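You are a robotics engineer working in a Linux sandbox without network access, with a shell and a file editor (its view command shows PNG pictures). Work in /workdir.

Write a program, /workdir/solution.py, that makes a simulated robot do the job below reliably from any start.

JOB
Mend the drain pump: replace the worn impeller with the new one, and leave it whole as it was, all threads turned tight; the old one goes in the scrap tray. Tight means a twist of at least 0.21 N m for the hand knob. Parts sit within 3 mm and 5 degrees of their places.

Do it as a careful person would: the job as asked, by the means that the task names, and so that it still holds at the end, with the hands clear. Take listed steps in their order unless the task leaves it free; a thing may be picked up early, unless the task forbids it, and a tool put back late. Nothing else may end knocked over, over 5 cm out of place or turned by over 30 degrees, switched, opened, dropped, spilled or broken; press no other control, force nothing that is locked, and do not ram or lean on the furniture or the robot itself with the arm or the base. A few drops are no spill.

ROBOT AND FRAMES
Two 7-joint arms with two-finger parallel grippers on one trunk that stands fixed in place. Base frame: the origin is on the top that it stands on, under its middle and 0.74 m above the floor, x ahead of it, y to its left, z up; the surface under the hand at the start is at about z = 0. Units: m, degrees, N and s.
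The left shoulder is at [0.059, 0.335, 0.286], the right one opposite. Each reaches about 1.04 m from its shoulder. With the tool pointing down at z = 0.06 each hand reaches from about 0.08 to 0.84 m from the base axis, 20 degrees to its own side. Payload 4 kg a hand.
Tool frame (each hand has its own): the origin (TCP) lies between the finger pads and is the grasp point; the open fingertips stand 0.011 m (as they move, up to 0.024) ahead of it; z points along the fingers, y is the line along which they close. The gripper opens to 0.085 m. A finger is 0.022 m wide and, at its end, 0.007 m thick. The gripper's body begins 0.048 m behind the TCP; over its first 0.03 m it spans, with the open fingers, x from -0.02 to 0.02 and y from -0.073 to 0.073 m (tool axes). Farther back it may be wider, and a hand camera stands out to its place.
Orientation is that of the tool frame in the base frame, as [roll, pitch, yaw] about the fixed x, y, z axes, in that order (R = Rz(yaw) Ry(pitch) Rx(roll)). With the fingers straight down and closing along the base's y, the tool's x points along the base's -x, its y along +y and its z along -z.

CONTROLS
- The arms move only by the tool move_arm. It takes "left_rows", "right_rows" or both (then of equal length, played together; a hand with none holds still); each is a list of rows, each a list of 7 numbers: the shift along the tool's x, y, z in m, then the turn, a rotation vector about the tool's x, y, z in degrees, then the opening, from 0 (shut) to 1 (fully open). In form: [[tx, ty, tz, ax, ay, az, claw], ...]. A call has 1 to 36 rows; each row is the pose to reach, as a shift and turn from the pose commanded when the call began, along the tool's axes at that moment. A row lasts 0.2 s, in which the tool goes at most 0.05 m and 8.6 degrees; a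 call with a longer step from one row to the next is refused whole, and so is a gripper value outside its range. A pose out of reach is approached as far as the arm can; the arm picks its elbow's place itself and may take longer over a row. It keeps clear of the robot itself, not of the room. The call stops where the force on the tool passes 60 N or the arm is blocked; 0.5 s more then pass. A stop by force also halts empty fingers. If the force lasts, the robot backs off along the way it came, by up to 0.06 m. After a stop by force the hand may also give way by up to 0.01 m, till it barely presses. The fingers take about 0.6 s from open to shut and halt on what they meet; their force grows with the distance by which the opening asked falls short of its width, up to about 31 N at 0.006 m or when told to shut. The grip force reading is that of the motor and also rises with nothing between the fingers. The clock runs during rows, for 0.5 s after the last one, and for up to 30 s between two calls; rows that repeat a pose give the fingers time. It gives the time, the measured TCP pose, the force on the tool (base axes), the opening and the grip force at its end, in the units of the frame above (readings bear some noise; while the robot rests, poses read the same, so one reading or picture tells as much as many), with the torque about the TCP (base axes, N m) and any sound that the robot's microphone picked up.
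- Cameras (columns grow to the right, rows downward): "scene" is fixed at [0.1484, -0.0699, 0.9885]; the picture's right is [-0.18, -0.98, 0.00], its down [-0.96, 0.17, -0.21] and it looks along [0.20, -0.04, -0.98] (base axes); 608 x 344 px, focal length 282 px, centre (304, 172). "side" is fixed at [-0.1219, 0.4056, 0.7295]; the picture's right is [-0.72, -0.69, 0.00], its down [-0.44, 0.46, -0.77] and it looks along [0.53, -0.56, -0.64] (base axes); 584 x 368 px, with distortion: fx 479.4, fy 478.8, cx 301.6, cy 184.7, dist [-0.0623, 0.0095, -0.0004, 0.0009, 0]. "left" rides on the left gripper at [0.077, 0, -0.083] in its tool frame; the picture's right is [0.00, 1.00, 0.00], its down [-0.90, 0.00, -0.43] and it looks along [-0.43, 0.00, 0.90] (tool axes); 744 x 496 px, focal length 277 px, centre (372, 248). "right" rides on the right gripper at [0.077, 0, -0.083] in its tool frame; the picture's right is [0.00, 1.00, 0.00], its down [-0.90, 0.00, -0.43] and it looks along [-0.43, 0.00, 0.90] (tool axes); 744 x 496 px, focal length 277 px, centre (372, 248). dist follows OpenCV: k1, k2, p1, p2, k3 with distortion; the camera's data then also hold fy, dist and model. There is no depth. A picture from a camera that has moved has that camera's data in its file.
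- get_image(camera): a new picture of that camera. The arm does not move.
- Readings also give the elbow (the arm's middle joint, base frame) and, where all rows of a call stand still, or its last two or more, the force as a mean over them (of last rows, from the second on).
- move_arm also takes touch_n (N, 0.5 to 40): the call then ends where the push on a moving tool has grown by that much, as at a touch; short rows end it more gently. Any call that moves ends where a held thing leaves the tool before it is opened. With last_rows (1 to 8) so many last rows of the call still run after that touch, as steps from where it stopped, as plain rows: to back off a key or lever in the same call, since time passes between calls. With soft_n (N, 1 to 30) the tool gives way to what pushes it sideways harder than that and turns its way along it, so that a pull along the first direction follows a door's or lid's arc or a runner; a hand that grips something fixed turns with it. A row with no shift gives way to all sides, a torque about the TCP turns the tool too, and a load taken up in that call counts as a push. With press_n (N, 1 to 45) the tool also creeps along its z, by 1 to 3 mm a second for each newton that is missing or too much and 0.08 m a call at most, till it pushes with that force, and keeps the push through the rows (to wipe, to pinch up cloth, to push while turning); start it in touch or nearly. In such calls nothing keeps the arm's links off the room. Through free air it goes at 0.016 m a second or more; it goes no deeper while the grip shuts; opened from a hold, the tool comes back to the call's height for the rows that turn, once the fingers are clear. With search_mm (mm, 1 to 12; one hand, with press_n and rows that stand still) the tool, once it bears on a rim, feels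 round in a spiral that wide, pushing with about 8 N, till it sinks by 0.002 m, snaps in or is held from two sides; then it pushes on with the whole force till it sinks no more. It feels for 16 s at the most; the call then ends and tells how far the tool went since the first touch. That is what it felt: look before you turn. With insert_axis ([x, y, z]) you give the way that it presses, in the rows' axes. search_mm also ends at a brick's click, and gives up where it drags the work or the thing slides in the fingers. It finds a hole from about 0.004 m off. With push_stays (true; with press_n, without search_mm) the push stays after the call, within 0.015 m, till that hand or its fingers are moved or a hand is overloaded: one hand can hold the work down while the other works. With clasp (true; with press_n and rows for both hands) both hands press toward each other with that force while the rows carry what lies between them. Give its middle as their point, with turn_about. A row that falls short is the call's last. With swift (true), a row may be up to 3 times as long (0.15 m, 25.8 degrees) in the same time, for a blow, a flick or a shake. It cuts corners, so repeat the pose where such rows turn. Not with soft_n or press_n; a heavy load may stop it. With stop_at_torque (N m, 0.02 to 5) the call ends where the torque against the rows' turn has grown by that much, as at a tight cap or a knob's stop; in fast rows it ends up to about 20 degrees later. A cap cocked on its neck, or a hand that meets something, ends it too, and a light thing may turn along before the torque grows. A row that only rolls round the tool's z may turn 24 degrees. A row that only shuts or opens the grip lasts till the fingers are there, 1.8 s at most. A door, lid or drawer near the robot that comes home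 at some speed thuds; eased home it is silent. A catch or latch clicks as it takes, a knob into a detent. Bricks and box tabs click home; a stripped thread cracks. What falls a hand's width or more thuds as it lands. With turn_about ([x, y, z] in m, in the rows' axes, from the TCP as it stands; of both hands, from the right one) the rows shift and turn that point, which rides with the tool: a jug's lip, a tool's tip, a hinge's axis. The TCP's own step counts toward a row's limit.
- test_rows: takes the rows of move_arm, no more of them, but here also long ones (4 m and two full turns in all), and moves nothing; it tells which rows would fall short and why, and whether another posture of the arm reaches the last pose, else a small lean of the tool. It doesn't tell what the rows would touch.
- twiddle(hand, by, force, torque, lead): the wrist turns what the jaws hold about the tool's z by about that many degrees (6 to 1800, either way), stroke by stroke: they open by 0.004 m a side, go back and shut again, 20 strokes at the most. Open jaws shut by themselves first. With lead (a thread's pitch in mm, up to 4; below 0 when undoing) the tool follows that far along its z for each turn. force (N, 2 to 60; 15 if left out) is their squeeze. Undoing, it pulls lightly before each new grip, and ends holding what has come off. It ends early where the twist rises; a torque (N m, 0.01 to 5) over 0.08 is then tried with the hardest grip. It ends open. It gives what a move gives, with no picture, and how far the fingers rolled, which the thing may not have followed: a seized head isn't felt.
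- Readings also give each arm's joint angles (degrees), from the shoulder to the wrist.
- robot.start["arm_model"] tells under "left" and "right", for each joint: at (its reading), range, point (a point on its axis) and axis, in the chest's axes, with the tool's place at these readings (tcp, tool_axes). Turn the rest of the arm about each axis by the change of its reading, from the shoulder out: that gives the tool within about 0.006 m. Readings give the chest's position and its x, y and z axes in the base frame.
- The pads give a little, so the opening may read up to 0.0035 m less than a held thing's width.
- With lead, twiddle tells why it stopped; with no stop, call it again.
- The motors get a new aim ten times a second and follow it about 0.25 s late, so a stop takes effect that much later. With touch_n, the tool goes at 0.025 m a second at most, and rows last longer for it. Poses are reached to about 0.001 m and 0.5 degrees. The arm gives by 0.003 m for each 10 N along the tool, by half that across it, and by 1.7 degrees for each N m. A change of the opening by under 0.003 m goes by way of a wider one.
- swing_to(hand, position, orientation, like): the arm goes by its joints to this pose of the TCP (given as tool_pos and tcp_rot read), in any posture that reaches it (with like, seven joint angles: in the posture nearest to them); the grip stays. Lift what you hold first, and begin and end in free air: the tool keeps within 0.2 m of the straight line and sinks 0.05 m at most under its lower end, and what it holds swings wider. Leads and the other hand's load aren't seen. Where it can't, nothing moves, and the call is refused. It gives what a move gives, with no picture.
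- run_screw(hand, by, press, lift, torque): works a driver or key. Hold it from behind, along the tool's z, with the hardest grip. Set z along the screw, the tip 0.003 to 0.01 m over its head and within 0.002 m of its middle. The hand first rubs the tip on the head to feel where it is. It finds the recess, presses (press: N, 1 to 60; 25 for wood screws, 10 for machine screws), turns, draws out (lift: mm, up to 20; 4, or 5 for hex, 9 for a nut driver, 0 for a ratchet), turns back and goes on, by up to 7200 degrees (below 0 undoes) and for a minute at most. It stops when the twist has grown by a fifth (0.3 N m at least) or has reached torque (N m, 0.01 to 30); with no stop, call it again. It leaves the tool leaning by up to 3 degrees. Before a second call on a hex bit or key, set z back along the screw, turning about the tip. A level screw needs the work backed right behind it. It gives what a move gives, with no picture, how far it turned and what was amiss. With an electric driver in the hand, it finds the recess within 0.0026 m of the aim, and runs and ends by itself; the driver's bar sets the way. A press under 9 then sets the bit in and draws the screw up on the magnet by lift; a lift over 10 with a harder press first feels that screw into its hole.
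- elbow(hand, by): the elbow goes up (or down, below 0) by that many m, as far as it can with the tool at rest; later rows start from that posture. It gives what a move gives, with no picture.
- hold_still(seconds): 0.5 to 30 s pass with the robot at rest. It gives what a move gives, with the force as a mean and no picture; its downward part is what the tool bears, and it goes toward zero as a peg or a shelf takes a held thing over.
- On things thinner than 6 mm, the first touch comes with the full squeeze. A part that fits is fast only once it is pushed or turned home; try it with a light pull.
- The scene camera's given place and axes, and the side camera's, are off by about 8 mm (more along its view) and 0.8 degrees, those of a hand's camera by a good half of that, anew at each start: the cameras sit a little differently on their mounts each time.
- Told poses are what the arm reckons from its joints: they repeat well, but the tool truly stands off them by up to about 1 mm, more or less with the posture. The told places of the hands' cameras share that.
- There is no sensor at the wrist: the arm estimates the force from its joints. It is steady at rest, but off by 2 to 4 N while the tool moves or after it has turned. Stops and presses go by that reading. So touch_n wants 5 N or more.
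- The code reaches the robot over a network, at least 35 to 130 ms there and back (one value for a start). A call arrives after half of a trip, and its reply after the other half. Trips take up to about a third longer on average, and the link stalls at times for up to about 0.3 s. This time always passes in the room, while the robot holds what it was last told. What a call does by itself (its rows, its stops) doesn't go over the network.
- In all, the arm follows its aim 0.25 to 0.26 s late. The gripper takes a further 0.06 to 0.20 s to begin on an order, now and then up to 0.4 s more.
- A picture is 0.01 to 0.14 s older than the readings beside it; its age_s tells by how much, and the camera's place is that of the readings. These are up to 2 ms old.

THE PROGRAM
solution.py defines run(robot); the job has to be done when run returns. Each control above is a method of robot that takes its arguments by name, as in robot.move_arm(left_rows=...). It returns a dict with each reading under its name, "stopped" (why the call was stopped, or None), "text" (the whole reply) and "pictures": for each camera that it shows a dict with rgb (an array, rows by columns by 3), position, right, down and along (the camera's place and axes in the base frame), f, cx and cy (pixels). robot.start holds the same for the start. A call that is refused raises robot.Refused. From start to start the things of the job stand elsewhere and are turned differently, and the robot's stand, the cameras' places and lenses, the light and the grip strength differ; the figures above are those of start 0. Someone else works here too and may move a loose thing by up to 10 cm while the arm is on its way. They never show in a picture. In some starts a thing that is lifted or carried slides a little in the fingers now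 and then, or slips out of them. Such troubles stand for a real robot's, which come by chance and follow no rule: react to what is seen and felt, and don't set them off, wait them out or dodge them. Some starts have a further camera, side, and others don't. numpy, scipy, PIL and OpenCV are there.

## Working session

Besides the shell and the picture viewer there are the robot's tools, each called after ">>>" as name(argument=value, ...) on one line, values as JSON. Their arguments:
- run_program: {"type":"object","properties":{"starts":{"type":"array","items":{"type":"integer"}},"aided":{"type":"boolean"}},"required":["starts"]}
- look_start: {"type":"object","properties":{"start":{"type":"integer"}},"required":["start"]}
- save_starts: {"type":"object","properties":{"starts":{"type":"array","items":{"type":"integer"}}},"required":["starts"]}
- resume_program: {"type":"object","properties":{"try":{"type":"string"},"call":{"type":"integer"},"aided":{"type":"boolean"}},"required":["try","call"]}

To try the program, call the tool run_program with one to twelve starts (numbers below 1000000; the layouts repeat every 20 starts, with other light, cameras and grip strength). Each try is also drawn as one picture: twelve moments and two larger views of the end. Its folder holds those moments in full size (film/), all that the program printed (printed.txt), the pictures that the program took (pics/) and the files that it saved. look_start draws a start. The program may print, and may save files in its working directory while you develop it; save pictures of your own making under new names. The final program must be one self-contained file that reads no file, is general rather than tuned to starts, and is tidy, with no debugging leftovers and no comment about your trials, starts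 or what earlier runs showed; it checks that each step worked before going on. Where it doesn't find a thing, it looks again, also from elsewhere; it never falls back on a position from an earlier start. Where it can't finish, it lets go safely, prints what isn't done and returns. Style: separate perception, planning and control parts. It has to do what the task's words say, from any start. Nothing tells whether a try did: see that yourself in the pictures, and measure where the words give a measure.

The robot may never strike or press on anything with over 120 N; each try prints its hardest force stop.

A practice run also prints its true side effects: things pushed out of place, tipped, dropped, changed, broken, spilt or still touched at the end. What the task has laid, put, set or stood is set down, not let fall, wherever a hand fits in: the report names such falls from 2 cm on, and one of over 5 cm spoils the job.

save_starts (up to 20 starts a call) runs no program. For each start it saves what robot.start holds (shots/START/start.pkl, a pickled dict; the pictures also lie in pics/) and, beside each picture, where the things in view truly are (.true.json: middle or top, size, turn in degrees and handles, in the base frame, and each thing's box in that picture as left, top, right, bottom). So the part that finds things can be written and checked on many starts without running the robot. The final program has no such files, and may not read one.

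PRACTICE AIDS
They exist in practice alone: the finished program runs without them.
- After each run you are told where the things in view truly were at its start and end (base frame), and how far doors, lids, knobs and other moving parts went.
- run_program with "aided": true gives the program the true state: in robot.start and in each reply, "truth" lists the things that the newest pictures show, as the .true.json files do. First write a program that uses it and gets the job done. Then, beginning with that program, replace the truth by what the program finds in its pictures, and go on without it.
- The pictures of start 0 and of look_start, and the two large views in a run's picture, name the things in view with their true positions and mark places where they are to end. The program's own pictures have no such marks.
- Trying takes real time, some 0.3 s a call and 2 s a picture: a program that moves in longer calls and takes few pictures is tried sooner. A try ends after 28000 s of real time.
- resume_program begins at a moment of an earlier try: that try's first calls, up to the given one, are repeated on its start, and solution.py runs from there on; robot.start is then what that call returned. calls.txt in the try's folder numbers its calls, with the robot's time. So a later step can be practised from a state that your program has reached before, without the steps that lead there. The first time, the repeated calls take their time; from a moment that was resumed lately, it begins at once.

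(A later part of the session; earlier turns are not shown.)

```bash
cd /workdir && ls && wc -l src/* && cat build.sh && cat src/a_geometry.py src/b_models.py
```

```text
build.sh
dev.py
devtail.py
ds.py
e1.py
e10.py
e2.py
e3.py
e4.py
e5.py
e6.py
e7.py
e8.py
e9.py
ed.py
inject.py
knobs.py
lg.sh
lib0.py
lib1.py
mont.py
mounts.pkl
moved.py
o0.txt
o1.txt
p21.sh
pics
runs
shapefit.py
shots
slides.py
solution.py
src
src_011
src_012
src_018
src_old
start0
t1.py
t10.py
t11.py
t12.py
t13.py
t14.py
t15.py
t16.py
t17.py
t18.py
t19.py
t2.py
t20.py
t21.py
t3.py
t4.py
t5.py
t6.py
t7.py
t8.py
t9.py
top.py
v
  229 src/a_geometry.py
   87 src/b_models.py
  364 src/c_vision.py
  145 src/d_scene.py
  166 src/e_planning.py
  139 src/f_control.py
  340 src/g_job.py
 1470 total
#!/bin/bash
cd /workdir
if [ "$1" = final ]; then cat src/[a-z]_*.py > solution.py; else cat src/[a-z]_*.py $2 devtail.py > solution.py; fi
python -c "import solution" && wc -l solution.py
"""Mend the drain pump: open it, swap the impeller, close it and turn the knobs tight.

Lengths are in metres and angles in degrees.  A pose is a 4 x 4 matrix in the base frame.
"""
import copy
import itertools
import re
from dataclasses import dataclass, replace
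from functools import partial

import cv2
import numpy as np
from scipy.ndimage import maximum_filter1d
from scipy.spatial import ConvexHull
from scipy.spatial.transform import Rotation


# ======================================================================================
# Geometry
# ======================================================================================

def pose_of(position=(0.0, 0.0, 0.0), yaw=0.0, axes=None):
    pose = np.eye(4)
    c, s = np.cos(np.radians(yaw)), np.sin(np.radians(yaw))
    pose[:3, :3] = [[c, -s, 0], [s, c, 0], [0, 0, 1]] if axes is None else axes
    pose[:len(position), 3] = position
    return pose


def turned(rotvec):
    return Rotation.from_rotvec(rotvec, degrees=True).as_matrix()


def rotvec_of(axes):
    return Rotation.from_matrix(axes[:3, :3]).as_rotvec(degrees=True)


def tipped(angle):
    return pose_of(axes=turned((0, angle, 0)))


def hand_down(position, yaw, lean=0.0):
    """The tool with its fingers down; at yaw 0 its camera is on the robot's side."""
    return pose_of(position, yaw) @ tipped(180 - lean)


def raised(pose, by):
    return pose_of((0, 0, by)) @ pose


def at_height(pose, height):
    return raised(pose, height - pose[2, 3])


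def nudged(pose, change):
    """The pose shifted along the axes of its parent frame, and turned in place about them."""
    return pose_of(pose[:3, 3] + change[:3], axes=turned(change[3:]) @ pose[:3, :3])


def yaw_of(pose):
    return np.degrees(np.arctan2(-pose[0, 1], pose[1, 1]))


def tilt_of(pose):
    """The angle of a thing's axis from straight up."""
    return np.degrees(np.arccos(np.clip(pose[2, 2], -1, 1)))


def lean_of(tool):
    """The angle of the fingers from straight down."""
    return 180 - tilt_of(tool)


def wrap(angle, period=360.0):
    return (angle + period / 2) % period - period / 2


def apply(pose, points):
    return points @ pose[:3, :3].T + pose[:3, 3]


def apart(a, b):
    """Level distance between two poses."""
    return np.linalg.norm(a[:2, 3] - b[:2, 3])


def line(start, goal, turn=None, step=0.04):
    """Poses, one for each row, straight from start to goal; turn is the part about the vertical."""
    turn = wrap(yaw_of(goal) - yaw_of(start)) if turn is None else turn
    shift = goal[:3, 3] - start[:3, 3]
    lean = rotvec_of((pose_of(yaw=turn) @ start)[:3, :3].T @ goal[:3, :3])
    count = int(max(np.linalg.norm(shift) / step, np.hypot(turn, np.linalg.norm(lean)) / 8)) + 1
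    return [pose_of(start[:3, 3] + share * shift, share * turn) @ pose_of(axes=start[:3, :3] @ turned(share * lean))
            for share in np.arange(1, count + 1) / count]


def circle(radius, x=0.0, y=0.0, corners=48):
    angle = np.linspace(0, 2 * np.pi, corners, endpoint=False)
    radius = radius(angle) if callable(radius) else radius
    return np.c_[x + radius * np.cos(angle), y + radius * np.sin(angle)]


def rectangle(length, width, x=0.0, y=0.0, fillet=0.0):
    points = []
    for quarter, (sx, sy) in enumerate(((1, 1), (-1, 1), (-1, -1), (1, -1))):
        for angle in (quarter + np.linspace(0, 1, 5 if fillet else 1)) * np.pi / 2:
            points.append((x + sx * (length / 2 - fillet) + fillet * np.cos(angle),
                           y + sy * (width / 2 - fillet) + fillet * np.sin(angle)))
    return np.array(points)


class Prism:
    """A counter-clockwise outline drawn out from low to high along the z of its frame.

    shows: "contour" (only its silhouette is a reliable edge), "top" (the top rim as well),
    "rim" (a mere rim, as of a hole, that hides nothing) or "nothing" (it only hides).
    """

    def __init__(self, outline, low, high, shows="contour", frame=np.eye(4), spacing=0.0015, fillet=0.0):
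        self.outline, self.low, self.high = np.asarray(outline, float), low, high
        self.shows, self.frame, self.spacing, self.fillet = shows, frame, spacing, fillet
        sides = np.roll(self.outline, -1, axis=0) - self.outline
        lengths = np.linalg.norm(sides, axis=1)
        self.ways = sides / lengths[:, None]
        self.outward = np.c_[self.ways[:, 1], -self.ways[:, 0]]
        ends = np.cumsum(lengths)
        marks = np.arange(spacing / 2, ends[-1], spacing)
        self.side_of = np.searchsorted(ends, marks)
        along = marks - (ends - lengths)[self.side_of]
        self.ring = self.outline[self.side_of] + along[:, None] * self.ways[self.side_of]
        self.corners = apply(frame, np.array([(x, y, z) for z in (low, high) for x, y in self.outline]))
        self.planes = None
        if shows != "rim":
            self.planes = np.unique(ConvexHull(self.corners).equations.round(7), axis=0)

    def moved(self, pose):
        return Prism(self.outline, self.low, self.high, self.shows, pose @ self.frame, self.spacing, self.fillet)

    def skin(self):
        """Points spread over the prism's sides and ends."""
        heights = np.linspace(self.low, self.high, int((self.high - self.low) / self.spacing) + 2)
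        middle = self.outline.mean(axis=0)
        sides = [(x, y, z) for z in heights for x, y in [*self.ring, *self.outline]]
        ends = [(x, y, z) for z in (self.low, self.high) for x, y in [middle, *(self.ring + middle) / 2]]
        return apply(self.frame, np.array(sides + ends))

    def edges(self, eye):
        """Points on the edges that face the eye, each with the edge's direction."""
        eye = apply(np.linalg.inv(self.frame), eye)
        facing = ((eye[:2] - self.outline) * self.outward).sum(axis=1) > 0
        rows = []
        for z, up in ((self.high, 1), (self.low, -1)):
            level = np.zeros(len(self.ring))
            points, ways = np.c_[self.ring, level + z], np.c_[self.ways[self.side_of], level]
            contour = facing[self.side_of] != (up * (eye[2] - z) > 0)
            corner = np.c_[self.outward[self.side_of], level + up]
            across = np.cross(ways, eye - points)
            across *= (np.sign((across * corner).sum(axis=1)) / np.linalg.norm(across, axis=1))[:, None]
            points += self.fillet * (np.where(contour[:, None], across, corner / np.sqrt(2)) - corner)
            rows.append(np.c_[points, ways][contour | (up > 0 and eye[2] > z and self.shows != "contour")])
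            if self.shows == "rim":
                break
        heights = np.arange(self.low + self.spacing / 2, self.high, self.spacing)
        for x, y in self.outline[facing != np.roll(facing, 1)]:
            rows.append(np.array([(x, y, z, 0, 0, 1) for z in heights]).reshape(-1, 6))
        rows = np.vstack(rows)
        return np.c_[apply(self.frame, rows[:, :3]), rows[:, 3:] @ self.frame[:3, :3].T]

    def exits(self, points, ends, margin):
        """The share of the way from each point to its end after which it leaves the prism; 0 if it misses it."""
        depth = points @ self.planes[:, :3].T + self.planes[:, 3] - margin
        rate = (ends - points) @ self.planes[:, :3].T
        crossing = -depth / np.where(np.abs(rate) < 1e-12, 1e-12, rate)
        enter = np.where(rate <= -1e-12, crossing, 0).max(axis=1, initial=0)
        leave = np.where(rate > -1e-12, crossing, 1).min(axis=1, initial=1)
        return np.where(enter < leave, leave, 0)


class Shape:
    """A rigid body made of prisms; it looks the same after a turn by period."""

    def __init__(self, prisms, period=360):
        self.prisms, self.period = prisms, period
        self.solids = [prism for prism in prisms if prism.planes is not None]
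        self.corners = np.vstack([prism.corners for prism in prisms])
        self.radius = np.linalg.norm(self.corners[:, :2], axis=1).max()
        self.middle = np.array([0, 0, self.corners[:, 2].max() / 2])

    def moved(self, pose):
        return [prism.moved(pose) for prism in self.prisms]

    def resting(self, attitude):
        """The pose with this attitude in which the body lies on z = 0, its middle over the origin."""
        x, y, _ = apply(attitude, self.middle)
        return pose_of((-x, -y, -apply(attitude, self.corners)[:, 2].min())) @ attitude

    def skin(self):
        return np.vstack([prism.skin() for prism in self.prisms])

    def lattice(self):
        """Points that fill the box round the body."""
        spans = zip(self.corners.min(axis=0), self.corners.max(axis=0))
        return np.array(list(itertools.product(*(np.linspace(a, b, int((b - a) / 0.02) + 2) for a, b in spans))))

    def exits(self, pose, points, ends, margin):
        back = np.linalg.inv(pose)
        points, ends = apply(back, points), apply(back, ends)
        return np.max([solid.exits(points, ends, margin) for solid in self.solids], axis=0)

    def edges(self, pose, eye):
        """Points and directions of the edges that the body does not hide itself."""
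        eye = apply(np.linalg.inv(pose), eye)
        edges = {prism: prism.edges(eye) for prism in self.prisms if prism.shows != "nothing"}
        owners = np.repeat(list(edges), [len(rows) for rows in edges.values()])
        rows = np.vstack(list(edges.values()))
        hidden = np.any([solid.exits(rows[:, :3], eye, 0.0001) * (owners != solid) for solid in self.solids], axis=0)
        return apply(pose, rows[~hidden, :3]), rows[~hidden, 3:] @ pose[:3, :3].T

    def distance(self, pose, points):
        """A lower bound of each point's distance from the body; below zero inside it."""
        points = apply(np.linalg.inv(pose), points)
        return np.min([(points @ s.planes[:, :3].T + s.planes[:, 3]).max(axis=-1) for s in self.solids], axis=0)

    def level_distance(self, pose, points):
        """The same, as seen from above."""
        footprint = ConvexHull(apply(pose, self.corners)[:, :2]).equations
        return (points[:, :2] @ footprint[:, :2].T + footprint[:, 2]).max(axis=1)


# ======================================================================================
# What the things look like.  Each origin lies in the middle of the thing's foot.
# ======================================================================================

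ALONG_X = pose_of(axes=[[0, 0, 1], [1, 0, 0], [0, 1, 0]])
ALONG_Y = pose_of(axes=[[1, 0, 0], [0, 0, -1], [0, 1, 0]])

IMPELLER_SEAT = pose_of((0, 0, 0.064))
HOUSING_SEAT = pose_of((0, 0, 0.058))
PLATE_SEAT = pose_of((0, 0, 0.0998))
KNOB_SEATS = [pose_of((0, y, 0.104)) for y in (0.046, -0.046)]
LEDGES = (0.058, 0.104)
TRAY_FLOOR = 0.004
THREAD_PITCH = 0.001
THREAD_LENGTH = 0.006

KNOB = Shape([Prism(circle(lambda a: 0.0145 + 0.0015 * np.cos(5 * a), corners=60), 0.0107, 0.025,
                    spacing=0.001, fillet=0.0016),
              Prism(circle(0.008, corners=24), 0.0, 0.011, spacing=0.001)], period=72)
PLATE = Shape([Prism(rectangle(0.044, 0.128), 0.0, 0.004, spacing=0.002, fillet=0.0006)]
              + [Prism(rectangle(0.003, 0.051, x=x), 0.002, 0.016, spacing=0.002, fillet=0.0006)
                 for x in (0.0205, -0.0205)], period=180)
HOUSING = Shape([Prism(circle(0.0292), 0.0, 0.042, "top", fillet=0.0005),
                 Prism(circle(0.0121), 0.038, 0.072, fillet=0.002),
                 Prism(circle(0.0083), 0.072, 0.0722, "rim", spacing=0.001),
                 Prism(circle(0.009, y=0.0167), -0.056, -0.025, frame=ALONG_X)])
IMPELLER = Shape([Prism(circle(0.021), 0.0, 0.0035, fillet=0.0005),
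                  Prism(circle(0.0075), 0.002, 0.028, "top", fillet=0.002),
                  Prism(rectangle(0.041, 0.003), 0.002, 0.012, "top"),
                  Prism(rectangle(0.003, 0.041), 0.002, 0.012, "top")], period=90)
TRAY = Shape([Prism(rectangle(0.109, 0.109, fillet=0.014), 0.0235, 0.0235, "rim", spacing=0.004)]
             + [Prism(rectangle(0.002, 0.100, x=0.052), 0.0, 0.021, "nothing", pose_of(yaw=yaw))
                for yaw in (0, 90, 180, 270)], period=90)
LEAFLET = Shape([Prism([(0, 0), (0.193, 0), (0.0965, 0.265)], -0.21, 0.21, frame=ALONG_Y, spacing=0.008)])
LEAFLET_FOOT = Prism(rectangle(0.02, 0.42, x=0.01), 0.0, 0.001, spacing=0.004)
PUMP_BASE = Shape([Prism(rectangle(0.0797, 0.1158, x=-0.004, fillet=0.012), 0.052, 0.058, spacing=0.003, fillet=0.001),
                   Prism(rectangle(0.098, 0.122, x=0.011), 0.0, 0.012, "nothing"),
                   Prism(rectangle(0.024, 0.166), 0.0, 0.005, "nothing"),
                   Prism(rectangle(0.080, 0.060, x=0.015), 0.012, 0.046, "nothing"),
                   Prism(circle(0.003, corners=8), 0.058, 0.085, "nothing")]
                  + [Prism(rectangle(0.008, 0.003, -0.038, y), 0.058, 0.082, "nothing") for y in (0.012, -0.012)]
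                  + [Prism(circle(0.003, *seat[:2, 3], corners=8), 0.058, 0.113, "nothing") for seat in KNOB_SEATS])
PUMP = Shape(PLATE.moved(PLATE_SEAT) + HOUSING.moved(HOUSING_SEAT) + PUMP_BASE.prisms
             + [Prism(circle(0.017, corners=12), 0.0, 0.025, "nothing", seat) for seat in KNOB_SEATS])
COLUMN = Shape([Prism(circle(0.06, corners=12), 0.0, 0.35, "nothing")])
WRIST = Shape([Prism(rectangle(0.075, 0.05, x=0.0675), -0.115, -0.070, spacing=0.012),
               Prism(circle(0.05, corners=12), -0.36, -0.090, spacing=0.025)])


def fingertips(opening):
    """How far the fingertips stand ahead of the tool's origin."""
    return 0.0247 - 1.25 * opening ** 2 - 85 * opening ** 4


def hand_shape(opening):
    """The fingers and their links in the tool frame."""
    half, tip = opening / 2, fingertips(opening)
    pad = np.array([(half, tip), (half, tip - 0.040), (half + 0.016, tip - 0.040), (half + 0.008, tip)])
    link = np.array([(half, tip - 0.042), (0.0, -0.052), (0.0, -0.090), (0.073, -0.090), (half + 0.026, tip - 0.044)])
    return Shape([Prism(outline * (side, 1), -width, width, frame=ALONG_X, spacing=0.008)
                  for outline, width in ((pad, 0.011), (link, 0.018)) for side in (1, -1)])


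@dataclass
class Grip:
    """How a part is held."""
    height: float   # of the gripped point over the part's foot
    depth: float    # of that point ahead of the tool's origin
    width: float    # what the opening reads with the part held
    opening: float  # of the fingers on their way to the part and away from it
    yaws: range     # of the tool against the part
    draw: float     # how far the part must rise to be clear of its seat
    spin: float     # how far it may turn between the pads

    def tool(self, pose, yaw=0.0, angle=0.0):
        """The tool's pose on a part at this pose, at an angle to the part's axis."""
        return pose @ hand_down((0, 0, self.height), yaw, angle) @ pose_of((0, 0, -self.depth))


KNOB_GRIP = Grip(0.0125, 0.020, 0.030, 0.039, range(-180, 180, 36), 0.015, 2)
PLATE_GRIP = Grip(0.006, 0.0175, 0.044, 0.058, range(-90, 180, 180), 0.040, 0.5)
HOUSING_GRIP = Grip(0.052, 0.018, 0.024, 0.040, range(-180, 180, 30), 0.045, 10)
IMPELLER_GRIP = Grip(0.022, 0.016, 0.015, 0.030, range(-180, 180, 30), 0.028, 10)
LYING_HOUSING_GRIP = replace(HOUSING_GRIP, height=0.058)
LYING_IMPELLER_GRIP = replace(IMPELLER_GRIP, height=0.004, depth=0.017, width=0.042, opening=0.056)
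```

```bash
cd /workdir && cat src/c_vision.py
```

```text
# ======================================================================================
# Perception
# ======================================================================================

BY_CHANCE, CONVINCING = 0.25, 0.42
HOPS = np.array([0.002, 0.002, 0.003, 5, 5, 5])
ANY_WAY = (0.01, 0.01, 0.005, 10, 10, 10)


class Mount:
    """How a camera sits on its hand: the told place in the tool frame, and that place's error."""

    DOUBT = np.array([0.004, 0.004, 0.008, 0.5, 0.5, 0.5])

    def __init__(self, picture, tool):
        axes = np.array([picture[key] for key in ("right", "down", "along")]).T
        self.told = np.linalg.inv(tool) @ pose_of(picture["position"], axes=turned(rotvec_of(axes)))
        self.error = np.zeros(6)


def sample(image, pixels):
    """Bilinear values at pixels (..., 2)."""
    grid = pixels.reshape(len(pixels), -1, 2).astype(np.float32)
    values = cv2.remap(image, grid, None, cv2.INTER_LINEAR, borderMode=cv2.BORDER_REPLICATE)
    return values.reshape(pixels.shape[:-1] + image.shape[2:])


def edge_field(tones):
    """Each pixel's edge direction as a doubled-angle vector, of length 1 for a clear edge."""
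    logs = np.log(tones + 30)
    dx = cv2.Scharr(logs, cv2.CV_32F, 1, 0, scale=1 / 32)
    dy = cv2.Scharr(logs, cv2.CV_32F, 0, 1, scale=1 / 32)
    xx, yy, xy = (dx * dx).sum(axis=2), (dy * dy).sum(axis=2), (dx * dy).sum(axis=2)
    return np.dstack([xx - yy, 2 * xy]) / (xx + yy + 0.04 ** 2)[..., None]


def doubled(normals):
    return np.c_[normals[:, 0] ** 2 - normals[:, 1] ** 2, 2 * normals[:, 0] * normals[:, 1]]


def hues_beside_wood(tones):
    """How much warmer and how much redder each pixel is than the table in the same picture."""
    logs = np.log(tones + 8)
    hues = logs[..., :1] - logs[..., [2, 1]]
    wooden = (hues[..., 0] > 0.3) & (hues[..., 1] < 0.35) & (tones[..., 0] > 60)
    return np.ascontiguousarray(hues - (np.median(hues[wooden], axis=0) if wooden.any() else 0))


def ramp(value, none, full):
    return np.clip((value - none) / (full - none), 0, 1)


def greyness(hues):
    return ramp(hues[..., 0], -0.08, -0.24) * ramp(hues[..., 0], -0.9, -0.7)


def blueness(hues):
    return ramp(hues[..., 0], -0.6, -0.8)


def redness(hues):
    return ramp(hues[..., 1], 0.12, 0.3)


def brownness(hues):
    return ramp(hues[..., 0], -0.2, -0.05) * ramp(hues[..., 1], 0.45, 0.3)


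class Look:
    """How a thing is recognised: its shape, its tint, and one level outline as a landmark.

    The landmark repeats after a turn by period (0 if it is round); sides picks a part of it.
    rests lists how the thing may lie after a fall: the tilt of its axis, and its spin about that.
    """

    def __init__(self, shape, tint, landmark, period, sides=None, rests=()):
        self.shape, self.tint, self.period, self.rests = shape, tint, period, [(0, 0), *rests]
        self.height = landmark.corners[:, 2].max()
        used = np.isin(landmark.side_of, sides or landmark.side_of)
        self.ring, self.outward = landmark.ring[used], landmark.outward[landmark.side_of[used]]
        self.radius = np.linalg.norm(self.ring, axis=1).max()
        self.cell = max(0.0015, self.radius / 60)
        self.inside = np.insert(self.ring - 2.5 * self.cell * self.outward, 2, landmark.corners[:, 2].mean(), axis=1)

    def template(self, yaw):
        axes = pose_of(yaw=yaw)[:2, :2]
        ring, outward = self.ring @ axes.T / self.cell, self.outward @ axes.T
        half = int(self.radius / self.cell) + 4
        template = np.zeros((2 * half + 1, 2 * half + 1, 3), np.float32)
        for shift, layers, value in ((0, slice(2), doubled(outward)), (-2, 2, 1), (2, 2, -1)):
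            i, j = (np.round(ring + shift * outward).astype(int) + half).T
            np.add.at(template, (j, i, layers), value)
        return template / len(ring)

    def template_yaws(self):
        return np.arange(0, self.period or 1, np.degrees(2 * self.cell / self.radius))


class View:
    """One picture with its camera, and the bodies known to stand in its way."""

    def __init__(self, picture, tool, mount, screens):
        self.rgb = np.asarray(picture["rgb"], np.float32)
        self.tones = cv2.GaussianBlur(self.rgb, (0, 0), 0.7)
        self.field = edge_field(self.tones)
        self.hues = hues_beside_wood(self.tones)
        self.focal, self.middle = picture["f"], np.array([picture["cx"], picture["cy"]]) - 0.5
        self.tool, self.mount, self.screens = tool, mount, screens

    @property
    def pose(self):
        return self.tool @ self.mount.told @ nudged(np.eye(4), self.mount.error)

    def behind(self, bodies):
        view = copy.copy(self)
        view.screens = self.screens + bodies
        return view

    def project(self, points):
        local = apply(np.linalg.inv(self.pose), points)
        return self.middle + self.focal * local[..., :2] / np.maximum(local[..., 2:], 1e-3)

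    def shows(self, points):
        pixels = self.project(points)
        seen = np.all((pixels > 3) & (pixels < np.array(self.rgb.shape[1::-1]) - 4), axis=1)
        for shape, pose in self.screens:
            seen[seen] = shape.exits(pose, points[seen], self.pose[:3, 3], 0.0015) == 0
        return seen

    def outline(self, shape, pose):
        """The visible edge points of a body: in space, in the picture, and their normals there."""
        points, ways = shape.edges(pose, self.pose[:3, 3])
        seen = self.shows(points)
        points, ways = points[seen], ways[seen]
        pixels = self.project(points)
        run = self.project(points + 1e-4 * ways) - pixels
        run /= np.linalg.norm(run, axis=1, keepdims=True) + 1e-12
        return points, pixels, np.c_[run[:, 1], -run[:, 0]]

    def edge_scores(self, shape, pose, shifts):
        points, _, normals = self.outline(shape, pose)
        if not len(points):
            return np.zeros((len(shifts), 0))
        return (sample(self.field, self.project(points + shifts[:, None])) * doubled(normals)).sum(axis=2)

    def nearest_edges(self, pixels, normals, reach):
        """How far along each normal the likeliest edge lies, and how clear it is (0 to 1)."""
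        steps = np.arange(-reach - 1, reach + 1.25, 0.5)
        profile = sample(self.tones, pixels[:, None] + steps[:, None] * normals[:, None])
        slope = np.linalg.norm(profile[:, 2:] - profile[:, :-2], axis=2)
        before, here, after = slope[:, :-2], slope[:, 1:-1], slope[:, 2:]
        steps = steps[2:-2]
        merit = np.where((here >= before) & (here > after), here, 0) * np.exp(-(steps / reach) ** 2)
        best = np.arange(len(pixels)), merit.argmax(axis=1)
        bend = np.minimum(before[best] - 2 * here[best] + after[best], -1e-6)
        offset = steps[best[1]] + 0.25 * np.clip((before[best] - after[best]) / bend, -1, 1)
        return offset, merit[best] ** 2 / (merit[best] ** 2 + 12.0 ** 2)


def refine(shape, pose, views, doubt, change=np.zeros(6), mount=None):
    """The change of pose that pulls a body's edges onto those in the pictures.

    doubt says how far the pose may be off along and about the base axes.  With a mount, that
    camera's error is adjusted too.
    """
    scale = np.r_[doubt, Mount.DOUBT if mount else np.zeros(6)]
    for reach in (4, 3, 2, 2, 1.5):
        now = nudged(pose, change)
        state = np.r_[change, mount.error if mount else np.zeros(6)] / np.maximum(scale, 1e-12)
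        matrix, vector = np.eye(12), -state
        for view in views:
            points, pixels, normals = view.outline(shape, now)
            if len(points) < 10:
                continue
            offset, clarity = view.nearest_edges(pixels, normals, reach)
            weight = clarity / (1 + (3 * offset / reach) ** 2) ** 2
            local = apply(np.linalg.inv(view.pose), points)
            pull = np.c_[normals, -(normals * local[:, :2]).sum(axis=1) / local[:, 2]] * view.focal / local[:, 2:]
            base_pull = pull @ view.pose[:3, :3].T
            rows = scale * np.c_[base_pull, np.radians(np.cross(points - now[:3, 3], base_pull)),
                                 -pull, -np.radians(np.cross(local, pull))]
            matrix += rows.T @ (weight[:, None] * rows)
            vector += rows.T @ (weight * offset)
        step = scale * np.linalg.solve(matrix, vector)
        change = change + step[:6]
        if mount:
            mount.error = mount.error + step[6:]
    return change


def edge_scores(look, pose, views, shifts=np.zeros((1, 3))):
    """For each shift of the pose and each visible point of the thing's edges, how well the picture bears it out."""
    return np.hstack([view.edge_scores(look.shape, pose, shifts) for view in views])


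def support(look, pose, views):
    return (edge_scores(look, pose, views) - BY_CHANCE).sum()


def tint_match(look, pose, views):
    """How well the thing's tint is seen where it would be at this pose, from 0 to 1."""
    inside = apply(pose, look.inside)
    seen = np.array([view.shows(inside) for view in views])
    tints = np.array([look.tint(sample(view.hues, view.project(inside))) for view in views])
    return ramp(tints[seen].mean(), 0.1, 0.5) if seen.any(axis=0).mean() >= 0.25 else 0.0


def tinted_support(look, pose, views):
    return (edge_scores(look, pose, views) * tint_match(look, pose, views) - BY_CHANCE).sum()


def agreement(look, pose, views):
    """How well edges and tint bear out the thing at this pose, from 0 to 1."""
    edges = edge_scores(look, pose, views)
    return edges.mean() * tint_match(look, pose, views) if edges.size >= 25 else 0.0


def likeliest(look, poses, views):
    return max(poses, key=partial(support, look, views=views), default=None)


def best_turn(look, pose, views, turns):
    return likeliest(look, [pose @ pose_of(yaw=turn) for turn in turns], views)


def fit(look, pose, views, doubt):
    """The best supported pose close to a given one, or None if the thing isn't there."""
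    hops = [sign * hop for hop in np.diag(HOPS * (np.array(doubt) >= HOPS)) if hop.any() for sign in (1, -1)]
    change = refine(look.shape, pose, views, doubt)
    for _ in range(4):
        rivals = [change] + [refine(look.shape, pose, views, doubt, change + hop) for hop in hops]
        supports = [support(look, nudged(pose, rival), views) for rival in rivals]
        if max(supports) <= supports[0] + 0.02 * abs(supports[0]):
            break
        change = rivals[np.argmax(supports)]
    pose = nudged(pose, change)
    return pose if agreement(look, pose, views) >= CONVINCING else None


def plan_view(look, views, grid):
    """Edges and tint at the points of a level grid, averaged over the pictures that show them."""
    coarse = grid[1::3, 1::3]
    layers, count = 0.0, 0.0
    for view in views:
        seen = view.shows(coarse.reshape(-1, 3)).reshape(coarse.shape[:2]).astype(np.float32)
        seen = cv2.resize(seen, grid.shape[1::-1])[..., None]
        pixels = view.project(grid)
        layers += seen * np.dstack([edge_field(sample(view.tones, pixels)), look.tint(sample(view.hues, pixels))])
        count += seen
    return layers / np.maximum(count, 1)


def peaks(score, least, spacing):
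    """Row and column of the few highest peaks."""
    for _ in range(6):
        j, i = np.unravel_index(score.argmax(), score.shape)
        if score[j, i] <= least:
            return
        yield j, i
        cv2.circle(score, (int(i), int(j)), spacing, -1.0, -1)


def candidates(look, views, around, span):
    """The likeliest upright poses of a thing within span of a place and level with it."""
    steps = np.arange(-span - look.radius - 4 * look.cell, span + look.radius + 5 * look.cell, look.cell)
    grid = np.dstack(np.meshgrid(steps, steps, look.height)) + around[:3, 3]
    layers = plan_view(look, views, grid)
    best, best_yaw = -1.0, 0.0
    for yaw in look.template_yaws():
        template = look.template(yaw)
        score = cv2.matchTemplate(layers, template, cv2.TM_CCORR)
        best, best_yaw = np.maximum(best, score), np.where(score > best, yaw, best_yaw)
    for j, i in peaks(best, max(0.5, 0.7 * best.max()), 3):
        x, y = grid[j + len(template) // 2, i + len(template) // 2, :2]
        yield pose_of((x, y, around[2, 3]), best_yaw[j, i])


def find(look, views, around, span, rise=0.0):
    """The pose of a thing within span of a place, or None; rise says how far its height may be off."""
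    doubt, poses = (0.01, 0.01, rise, 0, 0, 10), []
    for pose in candidates(look, views, around, span):
        pose = best_turn(look, pose, views, np.arange(0, look.shape.period, look.period or 15))
        poses.append(nudged(pose, refine(look.shape, pose, views, doubt)))
    if not poses:
        return None
    pose = likeliest(look, poses, views)
    return fit(look, best_turn(look, pose, views, np.arange(0, look.shape.period, look.period or 2)), views, doubt)


def heaps(look, views, around, span):
    """The places within span of a place, and level with it, where edges and the thing's tint crowd."""
    steps = np.arange(-span, span, 0.002)
    grid = np.dstack(np.meshgrid(steps, steps, 0.015)) + around[:3, 3]
    crowding = 0.0
    for view in views:
        layers = plan_view(look, [view], grid)
        layers = cv2.GaussianBlur(np.dstack([np.linalg.norm(layers[..., :2], axis=2), layers[..., 2]]), (0, 0), 6)
        crowding += layers.prod(axis=2)
    crowding -= cv2.GaussianBlur(crowding, (0, 0), 15)
    return [raised(pose_of(grid[j, i]), -0.015) for j, i in peaks(crowding, 0.2 * crowding.max(), 12)]


def best_shift(look, pose, views, shifts):
    """The highest support that one of the shifts gives the pose, and the pose so shifted."""
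    scores = (edge_scores(look, pose, views, shifts) - BY_CHANCE).sum(axis=1)
    return scores.max(), pose_of(shifts[scores.argmax()]) @ pose


def tumble(look, pose, views):
    """The best supported pose that tipping and shifting lead to, step by step, from a given one."""
    shifts = np.array(list(itertools.product(np.arange(-0.01, 0.011, 0.002), repeat=3)))
    middle = pose_of(look.shape.middle)
    for angle in (30, 20, 20, 10):
        rivals = [pose]
        for x, y in [(0, 0), *circle(angle, corners=8)]:
            rival = pose @ middle @ pose_of(axes=turned((x, y, 0))) @ np.linalg.inv(middle)
            rival = best_shift(look, rival, views, shifts)[1]
            rivals.append(nudged(rival, refine(look.shape, rival, views, ANY_WAY)))
        pose = best_turn(look, likeliest(look, rivals, views), views, range(0, look.shape.period, 6))
    return pose


def find_fallen(look, views, areas):
    """The pose of a thing that may lie any way up in one of the areas (place and span), or None."""
    steps = np.arange(-0.02, 0.021, 0.002)
    shifts = np.array(list(itertools.product(steps, steps, [0.0])))
    rests = [look.shape.resting(pose_of(yaw=heading) @ tipped(tilt) @ pose_of(yaw=spin))
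             for tilt, spin in look.rests for heading in range(0, 360 if tilt % 180 else look.shape.period, 9)]
    poses = []
    for place in (place for area in areas for place in heaps(look, views, *area)):
        ranked = sorted((best_shift(look, place @ rest, views, shifts) for rest in rests), key=lambda entry: entry[0])
        rivals = [nudged(pose, refine(look.shape, pose, views, ANY_WAY)) for _, pose in ranked[-6:]]
        poses.append(likeliest(look, rivals, views))
    poses.sort(key=partial(tinted_support, look, views=views))
    poses = [fit(look, tumble(look, pose, views), views, ANY_WAY) for pose in poses[-3:]]
    return likeliest(look, [pose for pose in poses if pose is not None], views)


def calibrate(mount, pump, views):
    """Work out the camera's mounting error and the pump's pose from views all round the pump."""
    look = LOOKS["pump"]
    sightings = [(view, find(look, [view], pump, 0.03, rise=0.02)) for view in views]
    sightings = [(view, pose) for view, pose in sightings if pose is not None]
    if len(sightings) < 3:
        return None
    rows = np.vstack([np.c_[np.eye(3, 2), -view.pose[:3, :3]] for view, _ in sightings])
    solution = np.linalg.lstsq(rows, np.concatenate([pose[:3, 3] for _, pose in sightings]), rcond=None)[0]
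    mount.error[:3] += solution[2:]
    pump = likeliest(look, [pose_of(solution[:2], yaw_of(pose)) for _, pose in sightings], views)
    for _ in range(3):
        pump = nudged(pump, refine(look.shape, pump, views, (0.01, 0.01, 0, 0, 0, 5), mount=mount))
    return pump if min(agreement(look, pump, [view]) for view in views) >= CONVINCING else None


LOOKS = {
    "pump": Look(PUMP, redness, PUMP.prisms[0], 180),
    "leaflet": Look(LEAFLET, greyness, LEAFLET_FOOT, 360, sides=[1]),
    "scrap tray": Look(TRAY, greyness, TRAY.prisms[0], 90),
    "new impeller": Look(IMPELLER, greyness, IMPELLER.prisms[0], 0, rests=[(121, 0), (121, 45)]),
    "worn impeller": Look(IMPELLER, brownness, IMPELLER.prisms[0], 0, rests=[(121, 0), (121, 45)]),
    "pump housing": Look(HOUSING, greyness, HOUSING.prisms[0], 0, rests=[(90, 112), (90, -112), (121, 90)]),
    "clamp plate": Look(PLATE, redness, PLATE.prisms[0], 180, rests=[(20, 90), (45, 0), (90, 0), (170, 90)]),
    "hand knob": Look(KNOB, blueness, KNOB.prisms[0], 72, rests=[(61, 36), (90, 36), (180, 0)]),
}
```

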